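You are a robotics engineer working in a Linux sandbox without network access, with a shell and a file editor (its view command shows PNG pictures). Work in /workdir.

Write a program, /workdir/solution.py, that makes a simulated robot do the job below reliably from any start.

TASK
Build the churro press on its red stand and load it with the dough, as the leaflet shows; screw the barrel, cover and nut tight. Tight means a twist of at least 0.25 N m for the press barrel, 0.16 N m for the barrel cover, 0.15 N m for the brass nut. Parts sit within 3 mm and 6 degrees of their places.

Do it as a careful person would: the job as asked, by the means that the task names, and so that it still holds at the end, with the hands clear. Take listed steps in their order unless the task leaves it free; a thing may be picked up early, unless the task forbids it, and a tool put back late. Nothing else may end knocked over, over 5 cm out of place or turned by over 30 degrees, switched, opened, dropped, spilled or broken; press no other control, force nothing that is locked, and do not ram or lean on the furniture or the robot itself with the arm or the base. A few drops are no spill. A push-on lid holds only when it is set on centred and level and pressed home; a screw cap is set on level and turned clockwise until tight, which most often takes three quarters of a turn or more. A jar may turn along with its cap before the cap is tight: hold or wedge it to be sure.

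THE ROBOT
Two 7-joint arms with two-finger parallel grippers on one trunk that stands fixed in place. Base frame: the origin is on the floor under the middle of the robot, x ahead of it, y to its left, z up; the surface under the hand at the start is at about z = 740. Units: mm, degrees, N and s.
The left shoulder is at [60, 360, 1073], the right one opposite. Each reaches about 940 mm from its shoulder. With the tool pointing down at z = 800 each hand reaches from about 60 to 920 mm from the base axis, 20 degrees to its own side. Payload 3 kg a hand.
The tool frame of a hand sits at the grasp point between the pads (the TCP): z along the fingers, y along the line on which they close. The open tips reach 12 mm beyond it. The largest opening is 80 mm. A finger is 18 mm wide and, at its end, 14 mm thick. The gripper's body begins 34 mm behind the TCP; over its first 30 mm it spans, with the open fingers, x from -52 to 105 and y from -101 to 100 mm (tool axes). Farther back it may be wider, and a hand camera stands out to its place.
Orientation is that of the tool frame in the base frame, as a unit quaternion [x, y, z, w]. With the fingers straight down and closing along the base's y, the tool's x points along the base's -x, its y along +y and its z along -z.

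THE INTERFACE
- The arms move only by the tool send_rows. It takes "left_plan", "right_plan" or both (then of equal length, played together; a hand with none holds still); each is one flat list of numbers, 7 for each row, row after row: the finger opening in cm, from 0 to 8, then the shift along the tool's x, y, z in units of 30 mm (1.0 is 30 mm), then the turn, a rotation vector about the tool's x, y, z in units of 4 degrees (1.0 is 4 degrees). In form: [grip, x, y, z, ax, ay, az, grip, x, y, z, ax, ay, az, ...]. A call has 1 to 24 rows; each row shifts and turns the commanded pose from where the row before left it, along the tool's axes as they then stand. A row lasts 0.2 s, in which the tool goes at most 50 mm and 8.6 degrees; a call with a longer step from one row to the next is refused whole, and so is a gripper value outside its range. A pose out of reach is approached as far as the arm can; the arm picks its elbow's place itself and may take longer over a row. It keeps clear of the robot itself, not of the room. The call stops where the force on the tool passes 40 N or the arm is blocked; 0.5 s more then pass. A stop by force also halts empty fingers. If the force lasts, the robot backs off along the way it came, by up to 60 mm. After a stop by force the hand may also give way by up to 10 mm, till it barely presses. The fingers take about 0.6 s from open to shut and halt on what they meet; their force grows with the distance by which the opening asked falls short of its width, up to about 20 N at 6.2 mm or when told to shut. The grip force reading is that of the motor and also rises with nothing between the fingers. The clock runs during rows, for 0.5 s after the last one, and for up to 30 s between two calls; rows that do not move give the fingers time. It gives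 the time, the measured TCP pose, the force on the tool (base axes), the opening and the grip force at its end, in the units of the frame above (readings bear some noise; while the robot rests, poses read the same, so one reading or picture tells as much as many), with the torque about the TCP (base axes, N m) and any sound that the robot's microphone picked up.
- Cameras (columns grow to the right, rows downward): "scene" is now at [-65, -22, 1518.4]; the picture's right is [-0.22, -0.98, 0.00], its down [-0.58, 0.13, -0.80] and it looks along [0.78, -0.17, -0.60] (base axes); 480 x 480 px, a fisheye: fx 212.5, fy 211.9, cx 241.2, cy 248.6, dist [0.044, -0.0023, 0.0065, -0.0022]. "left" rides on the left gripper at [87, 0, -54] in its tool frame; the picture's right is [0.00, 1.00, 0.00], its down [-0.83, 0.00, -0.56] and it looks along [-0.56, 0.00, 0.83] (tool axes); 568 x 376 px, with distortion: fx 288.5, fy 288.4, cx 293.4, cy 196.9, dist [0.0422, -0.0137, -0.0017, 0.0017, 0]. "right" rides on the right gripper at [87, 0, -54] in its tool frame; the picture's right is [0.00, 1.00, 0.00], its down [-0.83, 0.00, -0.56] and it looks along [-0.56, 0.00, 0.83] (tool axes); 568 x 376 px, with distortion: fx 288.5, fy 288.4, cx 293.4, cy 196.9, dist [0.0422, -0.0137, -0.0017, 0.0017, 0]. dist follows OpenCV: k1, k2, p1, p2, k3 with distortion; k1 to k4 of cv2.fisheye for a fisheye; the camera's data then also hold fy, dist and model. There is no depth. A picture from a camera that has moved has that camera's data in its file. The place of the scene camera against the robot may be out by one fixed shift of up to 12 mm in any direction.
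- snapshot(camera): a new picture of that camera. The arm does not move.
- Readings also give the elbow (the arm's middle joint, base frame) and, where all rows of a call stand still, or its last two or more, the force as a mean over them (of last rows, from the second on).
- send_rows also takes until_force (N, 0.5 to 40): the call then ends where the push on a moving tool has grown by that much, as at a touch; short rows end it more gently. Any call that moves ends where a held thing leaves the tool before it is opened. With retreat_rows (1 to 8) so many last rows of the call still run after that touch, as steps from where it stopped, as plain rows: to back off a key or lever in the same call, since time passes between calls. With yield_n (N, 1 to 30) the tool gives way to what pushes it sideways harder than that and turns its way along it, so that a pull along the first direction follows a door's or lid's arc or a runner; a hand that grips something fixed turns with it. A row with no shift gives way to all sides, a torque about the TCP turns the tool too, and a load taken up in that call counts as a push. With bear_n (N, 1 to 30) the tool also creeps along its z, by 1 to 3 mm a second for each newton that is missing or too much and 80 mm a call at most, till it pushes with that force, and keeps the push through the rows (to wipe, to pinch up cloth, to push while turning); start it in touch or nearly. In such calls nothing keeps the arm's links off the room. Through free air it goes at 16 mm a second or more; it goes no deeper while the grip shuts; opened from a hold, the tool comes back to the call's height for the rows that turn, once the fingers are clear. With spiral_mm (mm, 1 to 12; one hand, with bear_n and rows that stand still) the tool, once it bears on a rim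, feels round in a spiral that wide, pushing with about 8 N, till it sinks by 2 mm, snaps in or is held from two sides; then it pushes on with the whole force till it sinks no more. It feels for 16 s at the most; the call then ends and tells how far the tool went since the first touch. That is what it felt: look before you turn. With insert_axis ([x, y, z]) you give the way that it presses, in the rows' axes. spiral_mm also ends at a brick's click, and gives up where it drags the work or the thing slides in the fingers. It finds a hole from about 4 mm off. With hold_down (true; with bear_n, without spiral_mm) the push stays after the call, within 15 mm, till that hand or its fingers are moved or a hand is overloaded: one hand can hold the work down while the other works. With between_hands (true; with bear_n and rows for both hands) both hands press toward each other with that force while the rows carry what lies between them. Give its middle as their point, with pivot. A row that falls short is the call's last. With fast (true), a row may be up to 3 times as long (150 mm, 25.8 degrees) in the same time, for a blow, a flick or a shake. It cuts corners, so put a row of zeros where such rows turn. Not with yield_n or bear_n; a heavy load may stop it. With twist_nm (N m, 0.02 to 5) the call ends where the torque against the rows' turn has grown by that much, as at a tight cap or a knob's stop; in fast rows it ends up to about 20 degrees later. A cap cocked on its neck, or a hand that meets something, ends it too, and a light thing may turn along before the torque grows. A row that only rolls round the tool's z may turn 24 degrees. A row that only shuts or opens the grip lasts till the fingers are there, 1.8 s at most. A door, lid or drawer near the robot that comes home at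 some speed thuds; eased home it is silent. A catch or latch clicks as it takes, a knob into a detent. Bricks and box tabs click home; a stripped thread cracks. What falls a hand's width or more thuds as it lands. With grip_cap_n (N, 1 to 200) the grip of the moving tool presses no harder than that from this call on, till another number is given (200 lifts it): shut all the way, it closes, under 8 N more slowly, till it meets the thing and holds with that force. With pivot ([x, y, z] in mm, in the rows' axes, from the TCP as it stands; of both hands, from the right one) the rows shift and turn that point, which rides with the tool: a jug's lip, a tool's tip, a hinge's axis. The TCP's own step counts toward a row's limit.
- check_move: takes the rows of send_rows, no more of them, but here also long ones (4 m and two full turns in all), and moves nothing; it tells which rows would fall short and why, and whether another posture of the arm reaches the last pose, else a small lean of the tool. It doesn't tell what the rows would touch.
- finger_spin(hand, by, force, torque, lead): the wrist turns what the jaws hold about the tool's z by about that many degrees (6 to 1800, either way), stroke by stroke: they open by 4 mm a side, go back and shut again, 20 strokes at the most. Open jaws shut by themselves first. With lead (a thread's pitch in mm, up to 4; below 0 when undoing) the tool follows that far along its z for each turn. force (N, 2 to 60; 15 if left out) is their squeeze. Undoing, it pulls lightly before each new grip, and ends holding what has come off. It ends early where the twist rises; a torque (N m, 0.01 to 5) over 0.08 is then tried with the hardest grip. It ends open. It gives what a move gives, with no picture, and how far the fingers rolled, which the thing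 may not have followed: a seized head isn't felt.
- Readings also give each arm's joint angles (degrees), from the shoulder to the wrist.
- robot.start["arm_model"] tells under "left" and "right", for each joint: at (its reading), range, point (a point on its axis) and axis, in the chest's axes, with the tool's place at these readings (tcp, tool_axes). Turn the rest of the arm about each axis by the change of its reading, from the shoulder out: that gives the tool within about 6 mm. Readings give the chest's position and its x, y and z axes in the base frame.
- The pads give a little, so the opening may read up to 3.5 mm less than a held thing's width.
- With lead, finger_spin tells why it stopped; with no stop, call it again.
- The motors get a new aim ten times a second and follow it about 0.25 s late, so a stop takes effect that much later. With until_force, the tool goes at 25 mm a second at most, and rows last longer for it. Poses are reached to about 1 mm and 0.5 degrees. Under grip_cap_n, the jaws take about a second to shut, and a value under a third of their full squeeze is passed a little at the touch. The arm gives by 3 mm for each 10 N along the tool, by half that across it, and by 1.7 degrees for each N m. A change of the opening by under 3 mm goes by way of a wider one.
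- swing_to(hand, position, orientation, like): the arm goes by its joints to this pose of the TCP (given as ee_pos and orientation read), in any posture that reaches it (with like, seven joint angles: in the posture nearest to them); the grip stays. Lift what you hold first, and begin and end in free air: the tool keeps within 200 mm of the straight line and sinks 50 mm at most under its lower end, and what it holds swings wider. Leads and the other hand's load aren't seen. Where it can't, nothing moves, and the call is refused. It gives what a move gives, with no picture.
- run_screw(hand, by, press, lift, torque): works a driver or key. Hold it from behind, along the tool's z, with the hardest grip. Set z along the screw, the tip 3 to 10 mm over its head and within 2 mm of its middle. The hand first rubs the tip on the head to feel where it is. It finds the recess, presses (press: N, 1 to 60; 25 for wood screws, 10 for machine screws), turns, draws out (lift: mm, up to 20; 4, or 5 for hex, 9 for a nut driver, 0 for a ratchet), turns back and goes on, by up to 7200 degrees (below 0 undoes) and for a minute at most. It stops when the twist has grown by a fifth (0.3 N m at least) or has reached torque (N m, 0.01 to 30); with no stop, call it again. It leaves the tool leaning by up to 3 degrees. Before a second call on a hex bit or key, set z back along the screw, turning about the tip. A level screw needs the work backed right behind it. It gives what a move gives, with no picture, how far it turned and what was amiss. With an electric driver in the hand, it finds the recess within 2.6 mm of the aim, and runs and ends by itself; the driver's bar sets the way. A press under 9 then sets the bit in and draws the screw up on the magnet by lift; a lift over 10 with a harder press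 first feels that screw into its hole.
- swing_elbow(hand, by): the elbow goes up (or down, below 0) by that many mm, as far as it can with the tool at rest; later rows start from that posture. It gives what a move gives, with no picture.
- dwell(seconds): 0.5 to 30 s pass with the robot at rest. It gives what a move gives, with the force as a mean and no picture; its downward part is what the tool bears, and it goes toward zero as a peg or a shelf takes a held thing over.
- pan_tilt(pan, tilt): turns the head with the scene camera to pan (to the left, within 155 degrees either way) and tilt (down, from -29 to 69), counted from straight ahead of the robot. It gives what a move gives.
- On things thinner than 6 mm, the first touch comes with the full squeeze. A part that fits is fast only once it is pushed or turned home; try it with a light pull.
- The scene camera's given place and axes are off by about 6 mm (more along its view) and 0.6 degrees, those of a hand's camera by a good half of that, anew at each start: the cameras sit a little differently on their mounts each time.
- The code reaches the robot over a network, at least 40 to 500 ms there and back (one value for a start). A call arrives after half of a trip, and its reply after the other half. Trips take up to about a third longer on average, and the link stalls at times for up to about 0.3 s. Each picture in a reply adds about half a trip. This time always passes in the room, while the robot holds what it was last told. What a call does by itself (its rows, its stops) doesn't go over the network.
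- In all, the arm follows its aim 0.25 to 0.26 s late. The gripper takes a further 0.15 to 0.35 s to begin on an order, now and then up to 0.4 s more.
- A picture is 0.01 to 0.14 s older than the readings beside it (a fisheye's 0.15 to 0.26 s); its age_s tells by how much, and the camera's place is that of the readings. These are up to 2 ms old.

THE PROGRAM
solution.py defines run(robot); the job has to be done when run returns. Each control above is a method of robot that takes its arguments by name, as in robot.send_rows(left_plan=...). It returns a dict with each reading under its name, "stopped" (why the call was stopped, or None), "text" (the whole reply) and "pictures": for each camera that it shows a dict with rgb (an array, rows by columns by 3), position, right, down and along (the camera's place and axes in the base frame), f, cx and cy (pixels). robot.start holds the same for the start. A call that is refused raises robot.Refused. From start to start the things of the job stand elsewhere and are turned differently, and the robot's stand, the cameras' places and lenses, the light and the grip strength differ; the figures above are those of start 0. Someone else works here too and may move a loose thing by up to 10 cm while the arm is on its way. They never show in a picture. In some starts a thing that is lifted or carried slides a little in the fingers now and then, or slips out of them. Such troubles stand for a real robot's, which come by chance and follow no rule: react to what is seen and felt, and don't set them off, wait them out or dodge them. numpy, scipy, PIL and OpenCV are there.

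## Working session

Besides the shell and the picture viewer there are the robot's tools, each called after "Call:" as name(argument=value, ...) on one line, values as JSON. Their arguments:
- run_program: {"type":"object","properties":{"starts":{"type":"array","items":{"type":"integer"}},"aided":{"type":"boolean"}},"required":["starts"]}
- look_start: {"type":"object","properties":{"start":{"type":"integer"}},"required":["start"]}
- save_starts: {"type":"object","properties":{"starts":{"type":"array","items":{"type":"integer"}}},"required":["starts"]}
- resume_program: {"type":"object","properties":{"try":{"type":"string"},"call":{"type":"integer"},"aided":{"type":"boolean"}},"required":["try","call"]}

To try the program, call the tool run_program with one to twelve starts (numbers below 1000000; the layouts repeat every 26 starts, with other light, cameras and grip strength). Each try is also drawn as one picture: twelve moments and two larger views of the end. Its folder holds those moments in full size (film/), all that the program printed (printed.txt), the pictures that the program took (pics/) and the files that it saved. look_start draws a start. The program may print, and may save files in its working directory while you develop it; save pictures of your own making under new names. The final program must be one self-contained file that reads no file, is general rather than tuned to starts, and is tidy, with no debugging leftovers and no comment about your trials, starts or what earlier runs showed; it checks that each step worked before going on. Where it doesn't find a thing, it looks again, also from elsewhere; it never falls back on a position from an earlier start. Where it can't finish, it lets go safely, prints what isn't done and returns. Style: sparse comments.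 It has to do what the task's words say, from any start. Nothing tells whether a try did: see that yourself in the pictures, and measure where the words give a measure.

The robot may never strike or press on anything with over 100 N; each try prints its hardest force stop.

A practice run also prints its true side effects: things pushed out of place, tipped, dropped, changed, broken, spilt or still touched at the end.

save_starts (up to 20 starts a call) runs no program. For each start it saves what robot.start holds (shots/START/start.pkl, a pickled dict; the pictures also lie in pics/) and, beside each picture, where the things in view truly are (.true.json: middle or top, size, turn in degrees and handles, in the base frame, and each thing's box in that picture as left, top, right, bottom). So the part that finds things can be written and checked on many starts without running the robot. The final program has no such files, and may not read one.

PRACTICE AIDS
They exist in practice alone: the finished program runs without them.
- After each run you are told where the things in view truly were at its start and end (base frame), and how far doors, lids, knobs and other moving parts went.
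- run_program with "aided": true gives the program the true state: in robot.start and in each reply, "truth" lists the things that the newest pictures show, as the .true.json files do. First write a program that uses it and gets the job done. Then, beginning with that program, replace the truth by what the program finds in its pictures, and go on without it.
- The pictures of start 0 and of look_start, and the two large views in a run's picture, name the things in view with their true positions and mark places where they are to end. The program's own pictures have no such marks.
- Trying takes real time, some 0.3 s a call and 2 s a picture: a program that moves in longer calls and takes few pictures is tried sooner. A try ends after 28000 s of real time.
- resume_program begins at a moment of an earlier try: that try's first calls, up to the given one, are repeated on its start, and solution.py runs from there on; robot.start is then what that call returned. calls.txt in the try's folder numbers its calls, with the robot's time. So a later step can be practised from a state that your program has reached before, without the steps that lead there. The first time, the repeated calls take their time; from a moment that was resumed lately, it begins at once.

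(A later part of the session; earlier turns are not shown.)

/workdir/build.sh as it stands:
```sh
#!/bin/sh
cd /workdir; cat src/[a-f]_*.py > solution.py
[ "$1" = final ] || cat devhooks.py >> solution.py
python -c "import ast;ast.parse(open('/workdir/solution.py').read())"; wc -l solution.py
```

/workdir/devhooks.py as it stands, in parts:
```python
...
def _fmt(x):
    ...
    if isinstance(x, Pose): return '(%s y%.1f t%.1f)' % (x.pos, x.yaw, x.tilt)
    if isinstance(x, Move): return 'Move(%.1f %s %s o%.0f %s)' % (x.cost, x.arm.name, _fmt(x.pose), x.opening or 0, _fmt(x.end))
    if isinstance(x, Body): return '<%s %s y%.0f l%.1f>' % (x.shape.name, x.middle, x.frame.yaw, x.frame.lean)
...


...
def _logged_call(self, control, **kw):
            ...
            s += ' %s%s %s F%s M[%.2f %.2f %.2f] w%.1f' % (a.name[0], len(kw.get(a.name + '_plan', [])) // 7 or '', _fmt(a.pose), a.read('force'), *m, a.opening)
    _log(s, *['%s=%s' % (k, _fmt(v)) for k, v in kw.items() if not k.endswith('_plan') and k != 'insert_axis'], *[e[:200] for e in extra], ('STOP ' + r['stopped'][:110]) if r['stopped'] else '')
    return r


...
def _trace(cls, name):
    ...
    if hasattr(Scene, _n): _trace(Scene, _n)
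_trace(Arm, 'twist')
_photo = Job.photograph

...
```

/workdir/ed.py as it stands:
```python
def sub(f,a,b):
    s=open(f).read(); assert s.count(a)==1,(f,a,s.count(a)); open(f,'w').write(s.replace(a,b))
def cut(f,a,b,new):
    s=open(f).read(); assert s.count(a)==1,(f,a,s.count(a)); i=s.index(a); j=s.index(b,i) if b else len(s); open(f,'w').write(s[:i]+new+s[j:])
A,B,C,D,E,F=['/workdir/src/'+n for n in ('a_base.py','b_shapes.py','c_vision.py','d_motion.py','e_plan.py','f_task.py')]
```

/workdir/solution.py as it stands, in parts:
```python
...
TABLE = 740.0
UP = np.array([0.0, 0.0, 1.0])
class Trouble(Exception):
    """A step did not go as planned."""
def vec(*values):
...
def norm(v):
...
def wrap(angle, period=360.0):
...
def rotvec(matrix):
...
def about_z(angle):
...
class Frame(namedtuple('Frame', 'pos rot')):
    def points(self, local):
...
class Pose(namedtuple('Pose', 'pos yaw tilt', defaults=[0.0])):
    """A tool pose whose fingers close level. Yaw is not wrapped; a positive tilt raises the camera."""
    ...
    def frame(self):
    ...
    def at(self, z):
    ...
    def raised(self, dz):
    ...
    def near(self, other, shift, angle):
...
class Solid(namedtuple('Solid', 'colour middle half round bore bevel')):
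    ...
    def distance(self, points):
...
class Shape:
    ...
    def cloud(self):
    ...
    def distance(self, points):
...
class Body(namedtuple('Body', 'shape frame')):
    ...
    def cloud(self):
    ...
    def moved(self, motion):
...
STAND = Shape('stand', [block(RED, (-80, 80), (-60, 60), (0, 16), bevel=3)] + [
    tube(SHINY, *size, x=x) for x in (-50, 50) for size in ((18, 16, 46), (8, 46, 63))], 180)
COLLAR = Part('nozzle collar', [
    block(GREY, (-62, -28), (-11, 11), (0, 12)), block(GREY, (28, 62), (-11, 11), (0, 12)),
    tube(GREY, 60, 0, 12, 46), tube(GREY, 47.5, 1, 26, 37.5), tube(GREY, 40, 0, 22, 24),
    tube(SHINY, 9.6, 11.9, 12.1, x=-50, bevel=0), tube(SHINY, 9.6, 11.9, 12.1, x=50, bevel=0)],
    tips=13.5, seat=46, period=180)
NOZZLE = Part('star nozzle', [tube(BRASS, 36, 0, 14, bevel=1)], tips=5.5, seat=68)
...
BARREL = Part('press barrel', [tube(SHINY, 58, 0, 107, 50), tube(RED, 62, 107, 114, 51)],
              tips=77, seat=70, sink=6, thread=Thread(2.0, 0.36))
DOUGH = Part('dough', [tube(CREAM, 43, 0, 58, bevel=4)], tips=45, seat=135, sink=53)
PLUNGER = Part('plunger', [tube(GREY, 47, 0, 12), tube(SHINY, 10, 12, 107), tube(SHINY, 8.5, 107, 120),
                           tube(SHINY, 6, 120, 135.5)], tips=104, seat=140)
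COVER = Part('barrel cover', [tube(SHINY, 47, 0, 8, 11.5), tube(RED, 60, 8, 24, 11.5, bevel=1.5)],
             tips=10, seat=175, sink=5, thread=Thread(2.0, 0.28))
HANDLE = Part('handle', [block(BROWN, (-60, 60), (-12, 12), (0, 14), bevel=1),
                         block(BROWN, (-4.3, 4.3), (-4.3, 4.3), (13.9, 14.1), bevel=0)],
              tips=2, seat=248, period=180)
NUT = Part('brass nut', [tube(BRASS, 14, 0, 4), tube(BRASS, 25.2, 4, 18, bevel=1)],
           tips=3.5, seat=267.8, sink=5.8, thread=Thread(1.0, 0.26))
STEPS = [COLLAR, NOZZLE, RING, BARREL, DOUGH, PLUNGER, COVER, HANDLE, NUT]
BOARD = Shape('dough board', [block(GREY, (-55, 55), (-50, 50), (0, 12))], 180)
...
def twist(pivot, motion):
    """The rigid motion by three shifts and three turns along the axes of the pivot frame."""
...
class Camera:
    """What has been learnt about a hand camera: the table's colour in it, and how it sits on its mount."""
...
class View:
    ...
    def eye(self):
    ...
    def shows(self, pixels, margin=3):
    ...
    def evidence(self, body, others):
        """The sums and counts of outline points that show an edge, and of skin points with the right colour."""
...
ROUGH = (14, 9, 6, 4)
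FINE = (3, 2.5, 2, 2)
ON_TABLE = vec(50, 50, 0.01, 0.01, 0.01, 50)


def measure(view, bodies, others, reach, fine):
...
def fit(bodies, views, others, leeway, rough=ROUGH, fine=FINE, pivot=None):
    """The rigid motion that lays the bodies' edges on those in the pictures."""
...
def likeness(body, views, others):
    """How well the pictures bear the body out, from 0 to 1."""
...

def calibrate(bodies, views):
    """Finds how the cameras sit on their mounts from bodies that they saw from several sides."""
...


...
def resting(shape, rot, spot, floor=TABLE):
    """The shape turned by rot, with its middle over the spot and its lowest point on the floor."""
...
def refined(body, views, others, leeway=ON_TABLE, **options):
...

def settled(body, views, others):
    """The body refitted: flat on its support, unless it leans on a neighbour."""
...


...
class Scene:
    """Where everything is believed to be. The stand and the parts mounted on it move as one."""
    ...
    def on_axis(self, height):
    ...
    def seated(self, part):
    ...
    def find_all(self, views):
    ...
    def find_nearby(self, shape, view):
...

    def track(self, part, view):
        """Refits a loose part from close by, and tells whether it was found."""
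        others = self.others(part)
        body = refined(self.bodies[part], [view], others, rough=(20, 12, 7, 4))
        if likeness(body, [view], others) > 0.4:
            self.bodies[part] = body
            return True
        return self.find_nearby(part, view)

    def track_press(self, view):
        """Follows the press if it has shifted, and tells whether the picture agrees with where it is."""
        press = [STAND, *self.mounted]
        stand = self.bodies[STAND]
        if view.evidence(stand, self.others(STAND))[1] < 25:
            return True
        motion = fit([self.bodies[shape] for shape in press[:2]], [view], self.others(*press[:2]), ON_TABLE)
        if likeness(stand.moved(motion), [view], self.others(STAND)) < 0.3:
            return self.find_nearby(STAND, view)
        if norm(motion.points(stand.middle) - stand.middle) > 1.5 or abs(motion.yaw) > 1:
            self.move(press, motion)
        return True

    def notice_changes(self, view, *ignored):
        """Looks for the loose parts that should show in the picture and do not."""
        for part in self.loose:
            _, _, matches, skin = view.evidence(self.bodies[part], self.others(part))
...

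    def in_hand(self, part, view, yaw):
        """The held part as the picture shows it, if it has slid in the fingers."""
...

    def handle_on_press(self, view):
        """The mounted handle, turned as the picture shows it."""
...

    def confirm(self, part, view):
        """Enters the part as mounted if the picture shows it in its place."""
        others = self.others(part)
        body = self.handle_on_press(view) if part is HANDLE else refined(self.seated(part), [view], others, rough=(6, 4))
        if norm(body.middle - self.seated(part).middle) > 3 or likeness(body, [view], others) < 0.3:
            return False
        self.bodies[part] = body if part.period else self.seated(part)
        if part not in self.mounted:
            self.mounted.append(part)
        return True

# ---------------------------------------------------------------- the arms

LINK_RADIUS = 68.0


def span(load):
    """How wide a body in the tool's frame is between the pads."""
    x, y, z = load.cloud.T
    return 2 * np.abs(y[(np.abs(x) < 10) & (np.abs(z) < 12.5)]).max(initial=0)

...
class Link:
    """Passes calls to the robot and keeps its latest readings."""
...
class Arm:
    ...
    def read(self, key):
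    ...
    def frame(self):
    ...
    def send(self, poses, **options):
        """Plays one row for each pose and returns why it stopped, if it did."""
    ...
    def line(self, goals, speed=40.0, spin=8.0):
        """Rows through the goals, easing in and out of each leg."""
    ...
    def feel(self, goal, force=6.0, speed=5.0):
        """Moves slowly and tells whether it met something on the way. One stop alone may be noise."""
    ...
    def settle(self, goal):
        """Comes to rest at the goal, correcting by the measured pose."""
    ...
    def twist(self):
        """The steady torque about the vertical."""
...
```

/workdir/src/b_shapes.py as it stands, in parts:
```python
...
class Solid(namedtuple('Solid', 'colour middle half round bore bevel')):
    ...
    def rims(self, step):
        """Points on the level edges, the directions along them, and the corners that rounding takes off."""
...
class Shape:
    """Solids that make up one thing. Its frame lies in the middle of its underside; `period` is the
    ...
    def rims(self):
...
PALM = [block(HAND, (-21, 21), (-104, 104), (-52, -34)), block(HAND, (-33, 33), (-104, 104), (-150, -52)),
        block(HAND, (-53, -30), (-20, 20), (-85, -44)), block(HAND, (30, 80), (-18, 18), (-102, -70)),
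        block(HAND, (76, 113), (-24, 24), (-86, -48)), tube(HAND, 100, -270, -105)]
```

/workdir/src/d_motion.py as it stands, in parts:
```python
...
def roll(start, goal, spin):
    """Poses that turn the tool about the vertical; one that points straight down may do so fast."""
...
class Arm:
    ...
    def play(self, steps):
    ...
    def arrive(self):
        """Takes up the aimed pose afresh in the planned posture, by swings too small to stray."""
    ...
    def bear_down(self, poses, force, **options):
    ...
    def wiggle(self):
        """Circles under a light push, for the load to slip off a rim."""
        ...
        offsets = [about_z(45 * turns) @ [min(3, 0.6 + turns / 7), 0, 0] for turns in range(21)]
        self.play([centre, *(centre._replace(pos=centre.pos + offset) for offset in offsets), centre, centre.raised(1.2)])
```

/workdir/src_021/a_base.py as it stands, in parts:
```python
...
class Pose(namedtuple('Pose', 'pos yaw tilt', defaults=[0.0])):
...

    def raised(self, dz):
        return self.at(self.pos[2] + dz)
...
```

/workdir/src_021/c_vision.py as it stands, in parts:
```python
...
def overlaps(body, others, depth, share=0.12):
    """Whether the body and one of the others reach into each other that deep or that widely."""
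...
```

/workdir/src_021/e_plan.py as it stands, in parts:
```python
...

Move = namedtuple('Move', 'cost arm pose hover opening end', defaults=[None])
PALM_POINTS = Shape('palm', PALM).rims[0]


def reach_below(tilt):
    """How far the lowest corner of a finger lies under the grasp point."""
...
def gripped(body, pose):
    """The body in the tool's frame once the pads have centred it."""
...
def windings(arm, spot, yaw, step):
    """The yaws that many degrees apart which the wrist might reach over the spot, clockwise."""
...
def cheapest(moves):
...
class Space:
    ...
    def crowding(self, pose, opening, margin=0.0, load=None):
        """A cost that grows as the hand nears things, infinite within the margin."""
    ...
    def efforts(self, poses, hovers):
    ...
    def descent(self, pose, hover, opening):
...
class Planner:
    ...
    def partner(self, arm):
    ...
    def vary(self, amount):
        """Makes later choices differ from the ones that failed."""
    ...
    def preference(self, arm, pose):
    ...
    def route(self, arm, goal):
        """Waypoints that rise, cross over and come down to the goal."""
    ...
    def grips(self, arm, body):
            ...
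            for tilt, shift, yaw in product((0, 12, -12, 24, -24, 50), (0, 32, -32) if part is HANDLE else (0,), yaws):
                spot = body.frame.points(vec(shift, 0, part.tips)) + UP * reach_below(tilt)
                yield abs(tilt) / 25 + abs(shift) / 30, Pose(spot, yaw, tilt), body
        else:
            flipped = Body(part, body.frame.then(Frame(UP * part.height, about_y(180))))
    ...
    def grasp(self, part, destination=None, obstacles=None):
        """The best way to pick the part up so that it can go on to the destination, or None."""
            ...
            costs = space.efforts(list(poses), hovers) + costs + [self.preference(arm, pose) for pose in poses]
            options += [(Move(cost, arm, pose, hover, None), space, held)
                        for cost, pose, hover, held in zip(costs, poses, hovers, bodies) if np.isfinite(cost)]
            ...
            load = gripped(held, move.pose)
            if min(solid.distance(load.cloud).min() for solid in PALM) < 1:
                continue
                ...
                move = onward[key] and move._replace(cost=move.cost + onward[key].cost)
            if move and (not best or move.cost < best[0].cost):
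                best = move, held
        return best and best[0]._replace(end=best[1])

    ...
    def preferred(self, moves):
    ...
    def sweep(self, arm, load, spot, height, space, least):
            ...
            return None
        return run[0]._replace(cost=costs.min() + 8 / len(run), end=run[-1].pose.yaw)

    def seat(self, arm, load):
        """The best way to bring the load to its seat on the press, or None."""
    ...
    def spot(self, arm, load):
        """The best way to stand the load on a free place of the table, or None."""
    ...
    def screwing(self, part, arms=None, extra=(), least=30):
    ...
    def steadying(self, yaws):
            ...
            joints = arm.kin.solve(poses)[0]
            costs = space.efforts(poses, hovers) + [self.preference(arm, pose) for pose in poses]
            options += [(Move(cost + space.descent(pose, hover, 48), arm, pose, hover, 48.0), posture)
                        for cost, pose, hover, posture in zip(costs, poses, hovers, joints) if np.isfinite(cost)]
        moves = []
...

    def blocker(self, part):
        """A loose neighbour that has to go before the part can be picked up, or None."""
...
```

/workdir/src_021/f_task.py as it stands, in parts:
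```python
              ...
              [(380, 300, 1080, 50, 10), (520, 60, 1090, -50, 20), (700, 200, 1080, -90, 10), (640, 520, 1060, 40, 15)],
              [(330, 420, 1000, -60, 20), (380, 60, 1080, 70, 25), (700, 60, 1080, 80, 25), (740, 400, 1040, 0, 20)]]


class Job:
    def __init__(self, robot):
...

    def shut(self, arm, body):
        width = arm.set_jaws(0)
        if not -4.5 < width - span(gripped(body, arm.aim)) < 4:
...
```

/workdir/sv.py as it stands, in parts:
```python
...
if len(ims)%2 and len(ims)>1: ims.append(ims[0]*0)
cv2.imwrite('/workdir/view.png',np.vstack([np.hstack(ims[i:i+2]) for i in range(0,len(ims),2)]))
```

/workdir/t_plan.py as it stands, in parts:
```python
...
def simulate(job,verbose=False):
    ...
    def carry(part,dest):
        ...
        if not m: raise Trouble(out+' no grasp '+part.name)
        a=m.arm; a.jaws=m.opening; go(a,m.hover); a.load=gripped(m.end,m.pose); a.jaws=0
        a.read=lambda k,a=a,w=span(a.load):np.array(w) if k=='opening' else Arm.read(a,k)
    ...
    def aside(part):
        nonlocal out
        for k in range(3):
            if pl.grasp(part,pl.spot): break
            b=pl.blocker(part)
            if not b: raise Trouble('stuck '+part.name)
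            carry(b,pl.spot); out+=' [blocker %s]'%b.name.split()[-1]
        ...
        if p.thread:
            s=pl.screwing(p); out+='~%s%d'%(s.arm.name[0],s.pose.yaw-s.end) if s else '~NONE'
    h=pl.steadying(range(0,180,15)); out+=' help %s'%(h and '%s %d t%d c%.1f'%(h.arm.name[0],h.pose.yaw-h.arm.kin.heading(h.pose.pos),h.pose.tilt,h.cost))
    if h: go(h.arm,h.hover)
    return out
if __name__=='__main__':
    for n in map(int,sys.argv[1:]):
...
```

```bash
cd /workdir && python - <<'EOF'
exec(open('ed.py').read())
sub(C,'''def calibrate(bodies, views):''','''def crispness(body, view, others):
    """The share of the body's edges on which the picture has an edge, whatever its colours."""
    trust = measure(view, [body], others, 1.5, True)[2]
    return trust.sum() / (len(trust) + 8)


def calibrate(bodies, views):''')
sub(C,'''def settled(body, views, others):''','''def tempered(motion, body, share):
    """The body's motion, cut down to that share where it is small enough to be an error of sight."""
    shift = motion.points(body.middle) - body.middle
    if norm(shift) > 2.5 or abs(motion.yaw) > 3:
        return motion
    return twist(Frame(body.middle, np.eye(3)), share * vec(shift, rotvec(motion.rot)))


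def settled(body, views, others):''')
cut(C,"    def track(self, part, view):","    def notice_changes(",'''    def track(self, part, view):
        """Refits a loose part from close by, and tells whether it was found."""
        body, others = self.bodies[part], self.others(part)
        motions = [fit([body], [view], others, ON_TABLE, *reaches) for reaches in (((), CLOSE), ((20, 12, 7, 4), FINE))]
        scores = np.array([(likeness(body.moved(motion), [view], others), crispness(body.moved(motion), view, others))
                           for motion in motions])
        best = scores.sum(1).argmax()
        if scores[best, 0] > 0.4 or part is COLLAR and scores[best, 1] > 0.55:
            self.move([part], tempered(motions[best], body, 0.5))
            return True
        return self.find_nearby(part, view)

    def track_press(self, view):
        """Follows the press if it has shifted, and tells whether the picture agrees with where it is."""
        press = [STAND, *self.mounted]
        stand = self.bodies[STAND]
        if view.evidence(stand, self.others(STAND))[1] < 25:
            return True
        motion = fit([self.bodies[shape] for shape in press[:2]], [view], self.others(*press[:2]), ON_TABLE)
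        if likeness(stand.moved(motion), [view], self.others(STAND)) < 0.3:
            return self.find_nearby(STAND, view)
        self.move(press, tempered(motion, stand, 0.3))
        return True

''')
sub(C,"FINE = (3, 2.5, 2, 2)\n","FINE = (3, 2.5, 2, 2)\nCLOSE = (5, 3, 2, 2)\n")
cut(C,"    def in_hand(self","    def handle_on_press(",'')
cut(C,"    def confirm(self",None,'''    def confirm(self, part, view):
        """Tells whether the picture shows the part in its place, and enters it where it shows."""
        place, others = self.seated(part), self.others(part)
        if part is COLLAR:
            body = refined(place, [view], others, rough=(), fine=CLOSE)
            shown = crispness(body, view, others) > 0.45
        else:
            body = self.handle_on_press(view) if part is HANDLE else refined(place, [view], others, rough=(12, 8, 5))
            shown = likeness(body, [view], others) > 0.3
        if part is NOZZLE:
            body = refined(body, [view], others, vec(5, 5, 1.5, 8, 8, 0.01), rough=(6, 4))
        if not shown or norm(body.middle - place.middle) > 3.5 or body.frame.lean > 3:
            self.bodies[part] = body if shown else self.bodies[part]
            return False
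        if part is COLLAR:
            middle = np.mean([b.frame.pos[:2] for b in (place, body, self.bodies[part])], 0)
            place = Body(part, Frame(vec(middle, place.frame.pos[2]), place.frame.rot))
        self.bodies[part] = Body(part, Frame(place.frame.pos, body.frame.rot)) if part is HANDLE else place
        return True
''')

sub(E,"Move = namedtuple('Move', 'cost arm pose hover opening end', defaults=[None])","Move = namedtuple('Move', 'cost arm pose hover opening end_yaw body', defaults=[None, None])")
sub(E,"end=run[-1].pose.yaw","end_yaw=run[-1].pose.yaw")
sub(E,'''                spot = body.frame.points(vec(shift, 0, part.tips)) + UP * reach_below(tilt)
                yield abs(tilt) / 25 + abs(shift) / 30, Pose(spot, yaw, tilt), body''','''                spot = body.frame.points(vec(shift, 0, part.tips)) + UP * reach_below(tilt)
                kept_lean = abs(body.frame.rot[:, 2] @ about_z(yaw)[:, 0])
                yield abs(tilt) / 25 + abs(shift) / 30 + 8 * kept_lean, Pose(spot, yaw, tilt), body''')
cut(E,"            options += [(Move(cost, arm, pose, hover, None), space, held)","            if min(solid.distance(load.cloud)",'''            options += [(Move(cost, arm, pose, hover, None, body=held), space)
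                        for cost, pose, hover, held in zip(costs, poses, hovers, bodies) if np.isfinite(cost)]
        for move, space in sorted(options, key=lambda option: option[0].cost):
            known = [m.cost for key, m in onward.items() if m and key[0] == move.arm.name]
            ahead = min(known, default=0) if body.frame.lean < 45 else 0
            if best and move.cost + ahead + 0.02 > best.cost:
                continue
            load = gripped(move.body, move.pose)
''')
sub(E,'''            if move and (not best or move.cost < best[0].cost):
                best = move, held
        return best and best[0]._replace(end=best[1])''','''            best = cheapest([best, move])
        return best''')
sub(E,'''            costs = space.efforts(poses, hovers) + [self.preference(arm, pose) for pose in poses]
            options += [(Move(cost + space.descent(pose, hover, 48)''','''            costs = space.efforts(poses, hovers) + [self.preference(arm, pose) for pose in poses]
            costs -= [0.3 * (abs(wrap(pose.yaw - self.scene.bodies[STAND].frame.yaw, 180)) < 1) for pose in poses]
            options += [(Move(cost + space.descent(pose, hover, 48)''')

cut(F,"class Job:",None,'''SLIDE = 6.5  # a load that stops this little short of its seat has slid down in the fingers
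PUSH = 2.5  # how far the arm is flexed to press on a part while screwing it


class Job:
    def __init__(self, robot):
        self.link = Link(robot)
        self.arms = [Arm(self.link, name) for name in ('left', 'right')]
        self.cameras = {arm.name: Camera() for arm in self.arms}
        self.scene = Scene()
        self.plan = Planner(self.scene, self.arms)
        self.done = []

    # Getting about and looking

    def park(self, arm):
        if not arm.aim.near(arm.rest, 10, 5):
            arm.move(*self.plan.route(arm, arm.rest), speed=45)
            arm.arrive()

    def travel(self, arm, goal):
        other = self.plan.partner(arm)
        if not other.busy:
            self.park(other)
        if arm.aim.near(goal, 10, 8):
            arm.move(goal)
        else:
            arm.move(*self.plan.route(arm, goal), speed=30 if arm.load else 45)
        arm.arrive()

    def photograph(self, arm):
        picture = self.link('snapshot', camera=arm.name)['pictures'][arm.name]
        if arm.load:
            self.scene.bodies[arm.load.shape] = arm.load.moved(arm.frame)
        return View(self.cameras[arm.name], picture, arm.frame, arm.opening)

    def photographs(self, arm, poses):
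        """Pictures from those of the poses that the arm can get to."""
        views = []
        for pose in poses:
            try:
                self.travel(arm, pose)
            except Trouble:
                continue
            views.append(self.photograph(arm))
        return views

    def survey(self):
        """Looks over the table, from new places each time, until everything is found."""
        views = []
        for viewpoints in VIEWPOINTS:
            for arm in self.arms:
                arm.jaws = 80.0
                views += self.photographs(arm, [Pose(vec(x, arm.side * y, z), arm.side * yaw, tilt)
                                                for x, y, z, yaw, tilt in viewpoints])
            self.scene.find_all(views)
            if not set(self.scene.missing) - {BOARD}:
                return views
        raise Trouble('not found: ' + ', '.join(shape.name for shape in self.scene.missing))

    def get_bearings(self):
        views = self.survey()
        self.scene.calibrate(views)
        above = self.scene.on_axis(170)
        for arm in reversed(self.arms):
            heading = arm.kin.heading(above)
            views += self.photographs(arm, [Pose(above, heading + arm.side * yaw) for yaw in (-110, -20, 70)])
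        self.scene.calibrate(views)

    def look(self, arm, wanted):
        """Updates the scene from where the hand is; `wanted` is a loose part or the stand."""
        scene, view = self.scene, self.photograph(arm)
        if wanted is STAND and not scene.track_press(view):
            raise Trouble('the stand is not where it was')
        if wanted in scene.loose and not scene.track(wanted, view):
            del scene.bodies[wanted]
            raise Trouble(f'the {wanted.name} is not where it was')
        scene.notice_changes(view, wanted, arm.load and arm.load.shape)

    def approach(self, choose, wanted):
        """Hovers over the chosen place until a look from there no longer changes the choice."""
        last = None
        for _ in range(6):
            move = choose()
            if not move:
                raise Trouble('no hand can get there')
            if last and move.arm is last.arm and move.hover.near(last.hover, 7, 8):
                return move
            if not move.arm.load:
                move.arm.jaws = move.opening
            self.travel(move.arm, move.hover)
            self.look(move.arm, wanted)
            last = move
        raise Trouble('things keep moving')

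    # Picking up and setting down

    def close_on(self, move, body):
        arm = move.arm
        arm.jaws = move.opening
        arm.settle(move.hover)
        if arm.feel(move.pose, force=7) and arm.aim.pos[2] > move.pose.pos[2] + 2:
            raise Trouble(f'the fingers met something on the way to the {body.shape.name}')
        self.shut(arm, body)

    def shut(self, arm, body, before=()):
        arm.play([*before, 0])
        if not -4.5 < arm.opening - span(gripped(body, arm.aim)) < 4:
            raise Trouble(f'the fingers closed on {arm.opening:.0f} mm instead of on the {body.shape.name}')

    def take(self, part, destination):
        move = self.approach(lambda: self.plan.grasp(part, destination), part)
        arm = move.arm
        self.close_on(move, move.body)
        arm.load = gripped(move.body, arm.pose)
        arm.move(move.pose.raised(6), move.hover)
        return arm

    def let_go(self, arm, opening, height):
        if arm.load:
            self.scene.bodies[arm.load.shape] = arm.load.moved(arm.frame)
        arm.load, arm.busy = None, False
        clear = arm.aim.raised(5)
        arm.play([opening, *line(arm.aim, clear, clear.at(max(height, clear.pos[2])), speed=25)])

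    def put_down(self, arm):
        part = arm.load.shape
        move = self.approach(lambda: self.plan.spot(arm, arm.load), None)
        arm.move(move.hover)
        arm.feel(move.pose.raised(-4), force=4, slowest=2)
        if arm.pose.pos[2] > move.pose.pos[2] + 2 * SLIDE:
            raise Trouble(f'something lies where the {part.name} was to be put')
        self.let_go(arm, move.opening, arm.load.moved(arm.frame).cloud[:, 2].max() + 30)
        body = self.scene.bodies[part]
        self.scene.bodies[part] = resting(part, about_z(body.frame.yaw) if body.frame.lean < 45 else body.frame.rot, body.middle)

    def set_aside(self, part):
        self.put_down(self.take(part, self.plan.spot))

    def make_room(self):
        for part in self.scene.loose:
            if self.plan.shut_in(part):
                self.free(part)
                self.set_aside(part)

    def free(self, part):
        for _ in range(3):
            if self.plan.grasp(part, self.plan.spot):
                return
            blocker = self.plan.blocker(part)
            if blocker:
                self.set_aside(blocker)
        raise Trouble(f'no hand can get at the {part.name}')

    # Mounting

    def lower(self, move):
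        """Lowers the load onto its seat, feeling for the way in, and tells whether it got there."""
        arm, goal = move.arm, move.pose
        part = arm.load.shape
        square = 13 * (part is HANDLE)

        def gap():
            return arm.pose.pos[2] - goal.pos[2]

        arm.settle(move.hover.raised(-10))
        for _ in range(3):
            arm.feel(arm.aim.at(goal.pos[2] - 4), force=4, slowest=1.2)
            stuck = gap()
            if stuck < SLIDE + square:
                break
            arm.bear_down([arm.aim] * 4, 6, spiral_mm=3.5)
            if gap() > stuck - 2:
                return False
        while SLIDE < gap() < SLIDE + square and arm.aim.yaw > move.end_yaw + 5:
            arm.bear_down(line(arm.aim, arm.aim._replace(yaw=max(move.end_yaw, arm.aim.yaw - 30)), spin=1.5), 4)
        if part in (NOZZLE, BARREL, COVER) and 1.2 < gap() < SLIDE:
            arm.wiggle()
            arm.feel(arm.aim.at(goal.pos[2] - 4), force=4, slowest=1.2)
        return gap() < SLIDE

    def insert(self, arm):
        part = arm.load.shape
        for _ in range(2):
            move = self.approach(lambda: self.plan.seat(arm, arm.load), STAND)
            if self.lower(move):
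                break
            arm.move(arm.aim.at(move.hover.pos[2]), speed=12)
        else:
            raise Trouble(f'the {part.name} does not go into its place')
        if part.thread:
            arm.load, self.scene.bodies[part] = None, self.scene.seated(part)
            self.scene.mounted.append(part)
            arm.move(arm.aim._replace(tilt=move.pose.tilt))
            self.stroke(arm, part, move.end_yaw)
        else:
            self.let_go(arm, move.opening, max(self.scene.top, TABLE + part.seat + part.height) + 50)
            self.check(arm, part)
            self.scene.mounted.append(part)

    def check(self, arm, part):
        view = self.photograph(arm)
        self.scene.track_press(view)
        if part in (DOUGH, PLUNGER):
            self.scene.bodies[part] = self.scene.seated(part)
        elif not self.scene.confirm(part, view):
            raise Trouble(f'the {part.name} does not show in its place')

    def mount(self, part):
        for _ in range(3):
            if self.plan.grasp(part, self.plan.seat):
                break
            self.free(part)
            if not self.plan.grasp(part, self.plan.seat):
                self.set_aside(part)
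        self.insert(self.take(part, self.plan.seat))

    # Screwing

    def wind_up(self, arm, wanted, end_yaw):
        """Turns on in small steps while the thread resists, and tells whether it reached the wanted twist."""
        twists = []
        while arm.aim.yaw > end_yaw - 6:
            arm.play([arm.aim._replace(yaw=arm.aim.yaw - 2.5)])
            twists.append(arm.read('wrist_torque')[2])
            if len(twists) > 1 and np.mean(twists[-2:]) > wanted or len(twists) > 11 and np.mean(twists[-10:]) > wanted - 0.06:
                return True
            if len(twists) > 3 and max(twists[-3:]) < wanted / 3:
                break
        return False

    def stroke(self, arm, part, end_yaw):
        """Pushes on the gripped part and turns it clockwise to that yaw. Tells whether it got tight."""
        pitch, wanted, speed = part.thread
        push = PUSH
        while arm.aim.yaw > end_yaw + 3:
            start = arm.aim.raised(-push)
            end = start._replace(yaw=end_yaw).raised(-pitch * (start.yaw - end_yaw) / 360)
            if not arm.send([start, *roll(start, end, speed)[:-1], end.raised(push)], twist_nm=0.85 * wanted):
                break
            arm.move(arm.aim._replace(tilt=start.tilt))
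            if self.wind_up(arm, wanted, end_yaw):
                return True
            push = 0
        return False

    def grip_to_turn(self, part, least=30):
        """Grips a mounted part at the start of a stroke and returns the move."""
        move = self.plan.screwing(part, least=least)
        if not move:
            raise Trouble(f'no hand can turn the {part.name}')
        arm = move.arm
        move = move._replace(pose=move.pose.raised(1 + part.thread.pitch * (move.pose.yaw - move.end_yaw) / 360))
        if arm.aim._replace(yaw=move.pose.yaw).near(move.pose, 14, 3):
            self.regrip(move, part)
            return move
        self.clear_press()
        arm.jaws = move.opening
        self.travel(arm, move.hover)
        self.look(arm, STAND)
        axis = self.scene.on_axis(0)[:2]
        move = move._replace(pose=move.pose._replace(pos=vec(axis, move.pose.pos[2])),
                             hover=move.hover._replace(pos=vec(axis, move.hover.pos[2])))
        self.close_on(move, self.scene.seated(part))
        return move

    def regrip(self, move, part):
        """Winds the opened hand back round the part and grips it again."""
        arm = move.arm
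        centred = move.pose._replace(yaw=arm.aim.yaw)
        arm.play([move.opening, centred, *roll(centred, move.pose, 22)])
        arm.arrive()
        self.shut(arm, self.scene.seated(part))

    def clear_press(self):
        for arm in self.arms:
            if not arm.busy and norm(arm.aim.pos[:2] - self.scene.on_axis(0)[:2]) < 70:
                self.let_go(arm, max(arm.jaws, arm.opening + 13), self.scene.top + 40)

    def screw(self, part, most, least=30):
        """Turns a mounted part by at most that many degrees. Returns the arm and whether it got tight."""
        move, turned = self.grip_to_turn(part, least), 0
        while not self.stroke(move.arm, part, move.end_yaw):
            turned += move.pose.yaw - move.end_yaw
            if turned >= most:
                return move.arm, False
            self.regrip(move, part)
        return move.arm, True

    def tighten(self, part):
        arm, tight = self.screw(part, 360 * (part.sink / part.thread.pitch + 2))
        self.clear_press()
        if not tight:
            raise Trouble(f'the {part.name} does not get tight')
        self.check(arm, part)

    def turn_handle(self, yaw, within):
        """Turns the handle to that yaw by the nut, which takes it along once it has run down."""
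        for _ in range(12):
            move = self.grip_to_turn(NUT)
            arm = move.arm
            for _ in range(2):
                self.scene.bodies[HANDLE] = self.scene.handle_on_press(self.photograph(arm))
                behind = (self.scene.bodies[HANDLE].frame.yaw - yaw + within) % 180 - within
                if behind < within:
                    return self.clear_press()
                arm.play(roll(arm.aim, arm.aim._replace(yaw=max(move.end_yaw, arm.aim.yaw - behind)), 7))
        raise Trouble('the handle does not turn into place')

    def tighten_nut(self):
        """The plunger turns freely, so one hand holds the handle while the other tightens the nut."""
        run = 360 * NUT.sink / NUT.thread.pitch
        self.screw(NUT, run - 200)
        move = self.plan.steadying(self.scene.bodies[STAND].frame.yaw + np.arange(0, 180, 15))
        if not move:
            raise Trouble('no hand can hold the handle')
        self.turn_handle(move.pose.yaw, 6)
        move = self.plan.steadying([self.scene.bodies[HANDLE].frame.yaw])
        if not move:
            raise Trouble('no hand can hold the handle as it lies')
        helper = move.arm
        helper.jaws = move.opening
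        self.travel(helper, move.hover)
        self.close_on(move, self.scene.bodies[HANDLE])
        helper.busy = True
        arm, tight = self.screw(NUT, run + 400, least=20)
        self.clear_press()
        self.park(arm)
        self.let_go(helper, move.opening, move.hover.pos[2])
        if not tight:
            raise Trouble('the brass nut does not get tight')

    # Keeping going

    def free_hands(self):
        """Puts down what is held and takes the hands clear, the one that steadies the handle last."""
        for arm in sorted(self.arms, key=lambda arm: arm.busy):
            if arm.dropped:
                self.scene.bodies.pop(arm.load.shape, None)
                arm.load = None
            if arm.load:
                self.put_down(arm)
            elif not arm.aim.near(arm.rest, 10, 5):
                at_press = STAND in self.scene.bodies and norm(arm.aim.pos[:2] - self.scene.on_axis(0)[:2]) < 70
                height = self.scene.top + 40 if at_press else min(arm.aim.pos[2] + 40, 1000)
                self.let_go(arm, max(arm.jaws, arm.opening + 13), height)
            if self.plan.partner(arm).busy:
                self.park(arm)

    def persist(self, what, action, attempts=6):
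        for attempt in range(attempts):
            try:
                if attempt:
                    self.free_hands()
                    if set(self.scene.missing) - {BOARD}:
                        self.survey()
                self.plan.vary(0.5 * attempt)
                return action()
            except Trouble as trouble:
                print(f'{what}: {trouble}')
        raise Trouble(f'gave up on this step: {what}')

    def step(self, part):
        if part not in self.scene.mounted:
            if part in (COLLAR, BARREL):
                self.make_room()
            self.mount(part)
        if part is NUT:
            self.tighten_nut()
        elif part.thread:
            self.tighten(part)

    def work(self):
        self.persist('finding the parts', self.get_bearings, 2)
        for part in STEPS:
            self.persist(part.name, lambda: self.step(part))
            self.done.append(part.name)
        self.persist('lining up the handle', lambda: self.turn_handle(self.scene.bodies[STAND].frame.yaw, 2.5))

    def withdraw(self):
        for action in (self.free_hands, *(lambda arm=arm: self.park(arm) for arm in self.arms)):
            try:
                action()
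            except Trouble as trouble:
                print(f'withdrawing: {trouble}')


def run(robot):
    job = Job(robot)
    try:
        job.work()
        print('The press is built, loaded and screwed tight.')
    except Trouble as trouble:
        print(f'{trouble}. Not done:', ', '.join(part.name for part in STEPS if part.name not in job.done))
    job.withdraw()
''')
sub(F,'''    def shut(self, arm, body, before=()):
        arm.play([*before, 0])''','''    def shut(self, arm, body):
        arm.play([0])''')
sub(F,"(740, 400, 1040, 0, 20)]]\n\n\nSLIDE","(740, 400, 1040, 0, 20)]]\nSLIDE")
sub('devhooks.py',"_trace(Arm, 'twist')\n","_trace(Arm, 'wiggle')\n")
sub('devhooks.py',"_fmt(x.end))","_fmt(x.end_yaw))")
sub('devhooks.py',"if not k.endswith('_plan') and k != 'insert_axis']","if not k.endswith('_plan') and k not in ('insert_axis', 'hand', 'position', 'orientation', 'like')], *(['j', job.arms[kw['hand'] == 'right'].read('joint angles').round()] if 'like' in kw else [])")
s=open('t_plan.py').read().replace('gripped(m.end,','gripped(m.body,').replace('s.pose.yaw-s.end)','s.pose.yaw-s.end_yaw)').replace("steadying(range(0,180,15))","steadying(sc.bodies[STAND].frame.yaw+np.arange(0,180,15))"); open('t_plan.py','w').write(s)
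EOF
./build.sh; python -m pyflakes solution.py 2>&1 | head; export OMP_NUM_THREADS=1 OPENBLAS_NUM_THREADS=1; (python t_plan.py $(seq 0 12) > /tmp/p1.txt 2>&1 & python t_plan.py $(seq 13 25) > /tmp/p2.txt 2>&1; wait); cat /tmp/p1.txt /tmp/p2.txt
```

```text
1874 solution.py
python3.13: No module named pyflakes
0  col:r noz:r rin:r bar:l/t24(3.1)~r280 dou:r plu:r cov:r/t50(3.4)~r60 han:r nut:r~r280 help l -61 t-75 c1.1 15s
1  shut-in [aside handle r0] col:r noz:r rin:l bar:r~r290 dou:l plu:r cov:r/t50(3.4)~r60 han:l nut:l~l280 help r 90 t-90 c0.8 18s
2  col:r noz:r rin:r bar:r~r280 dou:l plu:l/t-12 cov:r/t50(2.5)~r270 han:r/t-12 [aside nut r50] nut:l~l280 help r 61 t-90 c0.7 16s
3  col:r noz:l rin:l bar:l~l290 dou:l plu:r cov:r/t50(2.5)~r280 han:r nut:r/t-24~r280 help r 64 t-90 c0.7 16s
4  col:l noz:r/t12 rin:r/t12 bar:r~r280 dou:l plu:r cov:r/t50(3.3)~r70 han:r nut:r~r280 help l -59 t-90 c0.6 22s
5  col:l noz:l rin:l bar:l~l280 dou:l plu:r/t-12 cov:l/t50(3.9)~l40 han:r/t-12 nut:r/t-12~l280 help r 40 t-90 c1.1 13s
6  col:l noz:l rin:l bar:l~l280 dou:l plu:l/t-12 cov:l/t50(3.6)~l40 han:l/t12 nut:r/t12(3.0)~l280 help r 143 t90 c1.1 15s
7  col:r/t-12 noz:l rin:l bar:l~l280 dou:l plu:r cov:r/t50(3.0)~l100 han:r nut:r~l280 help l -98 t-90 c0.5 15s
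8  col:r/t-12 noz:l rin:l bar:r~l290 dou:l plu:r/t-12 cov:l/t50(3.8)~l40 han:r nut:r~l270 help r 75 t-90 c0.9 15s
9  col:l noz:l/t-12 rin:l bar:l~r280 dou:l plu:r cov:r/t50(2.6)~r280 han:r nut:r~r280 help l -95 t-90 c0.6 19s
10  col:r noz:r rin:l bar:r~r280 dou:r plu:r cov:r/t50(3.9)~r40 han:r nut:r~r270 help l -70 t-90 c0.9 17s
11  [aside collar l0] col:r noz:r rin:r bar:r~r280 [aside dough l0] [aside dough r50] dou:r plu:r cov:r/t50(3.4)~r60 han:r nut:r~r280 help l -127 t75 c2.4 23s
12  col:l noz:r rin:l bar:l~l280 [aside dough l-12] [aside dough l50] dou:r plu:r cov:l/t50(3.2)~l90 han:r nut:r/t-24~l280 help l -64 t-90 c0.7 20s
13  col:r noz:l rin:l bar:r~l280 dou:l plu:r cov:l/t50(3.4)~l60 han:r nut:r~r280 help r 76 t-90 c1.0 16s
14  col:l noz:l rin:r bar:r~l280 dou:l plu:r cov:r/t50(3.2)~l80 han:l nut:r~l280 help l -62 t-90 c0.7 15s
15  col:l noz:l [blocker dough] rin:l bar:l~l290 dou:r plu:r cov:l/t50(3.1)~r100 han:r nut:r~r280 help l -100 t-90 c0.8 18s
16  col:l noz:l rin:l bar:r~l280 [aside dough l-12] [aside dough l50] dou:r plu:r cov:l/t50(3.1)~l110 han:r nut:l~l270 help l -69 t-90 c0.7 25s
17  col:r noz:r rin:l/t12 bar:r~r290 dou:l/t12 plu:r cov:r/t50(3.4)~r60 han:r nut:r~r270 help l -52 t-90 c1.0 15s
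18  col:r noz:l rin:l bar:r~r280 [aside dough l12] [aside dough l50] dou:r plu:l cov:r/t50(2.5)~l280 han:l nut:r/t12~l280 help r 69 t-90 c0.6 21s
19  col:r noz:l rin:l bar:l/t-12~l280 dou:l plu:l cov:l/t50(2.6)~l270 han:r nut:r~l270 help l -140 t-90 c0.8 15s
20 TROUBLE  shut-in [blocker nozzle] [blocker plunger] [blocker barrel] no grasp handle 4s
21  col:l noz:l rin:l bar:l~l280 dou:l plu:r cov:l/t50(3.6)~l50 han:r nut:l~l280 help r 56 t-90 c0.7 18s
22  col:r noz:l/t-12 rin:l bar:r~r280 [aside dough l12] [aside dough l50] dou:r plu:r cov:r/t50~r280 han:r nut:l/t24~r280 help r 70 t-90 c0.6 21s
23  col:l noz:l rin:l bar:l~l280 dou:l plu:l cov:l/t50(3.7)~l60 [aside handle r0] han:l nut:r/t24(3.1)~l270 help r 66 t-75 c1.2 15s
24  col:l noz:r rin:r bar:l~l290 dou:l plu:r cov:l/t50(3.9)~r120 han:r nut:r~r280 help r 63 t-90 c0.7 16s
25  col:l noz:l rin:l bar:r~l290 dou:l plu:r cov:r/t50(3.1)~r80 han:l nut:r~r280 help r 69 t-90 c0.6 17s
```

```bash
cd /workdir && cat > /tmp/q.py <<'EOF'
exec(open('/workdir/t_plan.py').read().split("if __name__")[0])
job=layout(int(sys.argv[1])); sc=job.scene
im=np.full((800,1400,3),255,np.uint8)
for s,b in sc.bodies.items():
    print(s.name,b.middle,round(b.frame.yaw),round(b.frame.lean))
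    for p in b.cloud: cv2.circle(im,(int(700-p[1]*1.0),int(1050-p[0])),1,(int(min(255,(p[2]-740)*2)),0,200),-1)
    cv2.putText(im,s.name,(int(700-b.middle[1]),int(1050-b.middle[0])),0,0.45,(0,0,0),1)
cv2.imwrite('/workdir/view.png',im)
EOF
python /tmp/q.py 20
```

```text
stand [547.  -41.  771.5] -141 0
nozzle collar [619. 237. 753.] -93 0
star nozzle [754. -17. 747.] -83 0
sealing ring [477. 417. 743.] 40 0
dough [765. 348. 781.] -29 0
plunger [723.  -95.  807.8] 1 0
handle [834. -52. 747.] -92 0
press barrel [720. 144. 797.] -16 0
barrel cover [ 648. -253.  752.] 147 0
brass nut [ 503. -284.  749.] 52 0
dough board [775. 306. 746.] -104 0
leaflet [954.2  21.6 873.7] 5 27
```

View /workdir/view.png

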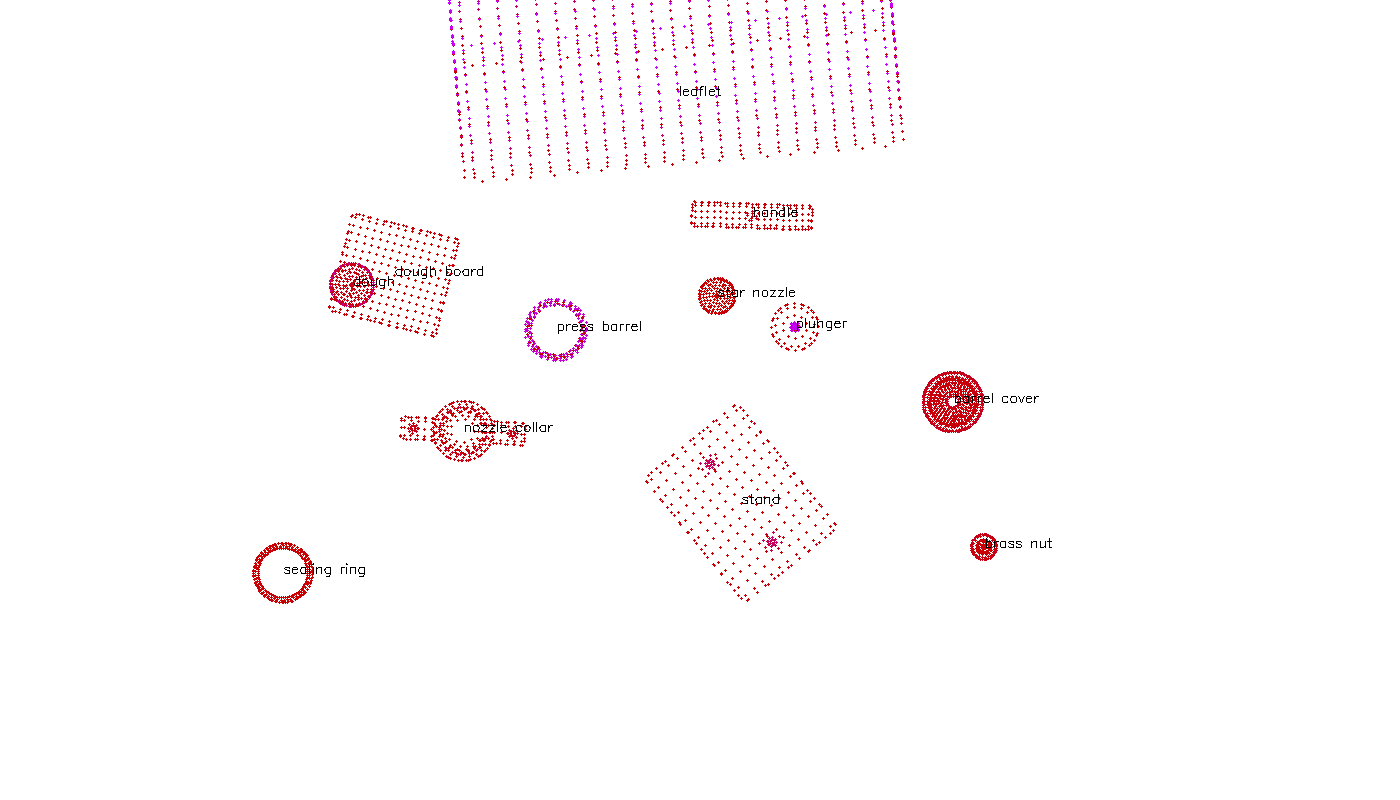

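```bash
cd /workdir && python - <<'EOF'
exec(open('ed.py').read())
sub(E,'''    def blocker(self, part):''','''    def raking(self, part):
        """The best way to set the fingertips down behind a part and draw it nearer, or None."""
        body, others = self.scene.bodies[part], self.scene.others(part)
        moves = []
        for arm, heading in product(self.arms, (0, 25, -25, 50, -50)):
            away, across = about_z(heading).T[:2]
            ends = [body.moved(Frame(-away * RAKE * share, np.eye(3))) for share in (0.5, 1)]
            if any(overlaps(end, others, 1) for end in ends):
                continue
            space = self.space(arm, others)
            opening = min(60, 0.3 * np.ptp(body.cloud @ across))
            depth = ((body.cloud - body.middle) @ away).max() + 17
            poses = [Pose(vec((body.middle + away * depth)[:2], TABLE + 2 + reach_below(tilt)), yaw, tilt)
                     for yaw in windings(arm, body.middle, heading, 180) for tilt in (0, 12, -12, 24, -24, 40, -40)]
            hovers = [pose.at(body.cloud[:, 2].max() + 30) for pose in poses]
            for cost, pose, hover in zip(space.efforts(poses, hovers), poses, hovers):
                if np.isfinite(cost):
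                    cost += max(space.descent(pose, end, opening) for end in (hover, pose.shifted(-away * RAKE)))
                    moves.append(Move(cost + abs(heading) / 25, arm, pose, hover, opening, body=ends[1]))
        return self.preferred(moves)

    def blocker(self, part):''')
sub(E,"PALM_POINTS = Shape('palm', PALM).rims[0]\n","PALM_POINTS = Shape('palm', PALM).rims[0]\nRAKE = 80.0\n")
sub(A,'''    def raised(self, dz):''','''    def shifted(self, shift):
        return self._replace(pos=self.pos + shift)

    def raised(self, dz):''')
sub(D,"*(centre._replace(pos=centre.pos + offset) for offset in offsets)","*map(centre.shifted, offsets)")
cut(F,"    def free(self, part):","    # Mounting",'''    def rake(self, part):
        move = self.approach(lambda: self.plan.raking(part), part)
        arm = move.arm
        arm.settle(move.hover)
        if arm.feel(move.pose, force=5) or arm.feel(move.pose.shifted(move.body.middle - self.scene.bodies[part].middle), force=8):
            raise Trouble(f'the fingers met something while drawing the {part.name} nearer')
        self.scene.bodies[part] = move.body
        arm.move(arm.aim.at(move.hover.pos[2]))

    def free(self, part):
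        for _ in range(5):
            if self.plan.grasp(part, self.plan.spot):
                return
            out_of_reach = not self.plan.grasp(part, None, self.scene.others(*self.scene.loose))
            if out_of_reach and self.plan.raking(part):
                self.rake(part)
            elif blocker := self.plan.blocker(part):
                self.set_aside(blocker)
        raise Trouble(f'no hand can get at the {part.name}')

''')
sub(F,'''                self.free(part)
                self.set_aside(part)

    def rake''','''                self.free(part)
                if self.plan.shut_in(part):
                    self.set_aside(part)

    def rake''')
s=open('t_plan.py').read()
s=s.replace("""            b=pl.blocker(part)
""","""            if not pl.grasp(part,None,sc.others(*sc.loose)) and (r:=pl.raking(part)):
                go(r.arm,r.hover); sc.bodies[part]=r.body; out+=' [rake %s %s c%.1f]'%(r.arm.name,r.pose,r.cost); continue
            b=pl.blocker(part)
""").replace("for k in range(3):\n            if pl.grasp(part,pl.spot)","for k in range(5):\n            if pl.grasp(part,pl.spot)")
open('t_plan.py','w').write(s)
EOF
export OMP_NUM_THREADS=1 OPENBLAS_NUM_THREADS=1; python t_plan.py 20; ./build.sh
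```

```text
20 TROUBLE stuck handle 4s
1911 solution.py
```

```bash
cd /workdir && cat > /tmp/q.py <<'EOF'
exec(open('/workdir/t_plan.py').read().split("if __name__")[0])
job=layout(20); sc=job.scene; pl=job.plan
for s in (NOZZLE,PLUNGER): del sc.bodies[s]
body=sc.bodies[HANDLE]; others=sc.others(HANDLE)
for arm,heading in product(job.arms,(0,25,-25,50,-50)):
    away,across=about_z(heading).T[:2]; space=pl.space(arm,others)
    opening=min(60,0.3*np.ptp(body.cloud@across)); depth=((body.cloud-body.middle)@away).max()+17
    poses=[Pose(vec((body.middle+away*depth)[:2],TABLE+2+reach_below(t)),y,t) for y in windings(arm,body.middle,heading,180) for t in (0,12,-12,24,-24,40,-40)]
    hov=[p.at(784) for p in poses]
    print(arm.name,heading,poses[0].pos,[(int(p.yaw),p.tilt,round(c,1),round(space.crowding(p,opening),1)) for p,c in zip(poses,space.efforts(poses,hov)) if np.isfinite(c)])
EOF
python /tmp/q.py | sed 's/np.float64//g'
```

```text
left 0 [865. -52. 754.] []
left 25 [883.  -29.2 754. ] []
left -25 [880.  -73.4 754. ] []
left 50 [879.1   1.7 754. ] []
left -50 [ 877.8 -104.2  754. ] []
right 0 [865. -52. 754.] []
right 25 [883.  -29.2 754. ] []
right -25 [880.  -73.4 754. ] []
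right 50 [879.1   1.7 754. ] []
right -50 [ 877.8 -104.2  754. ] []
```

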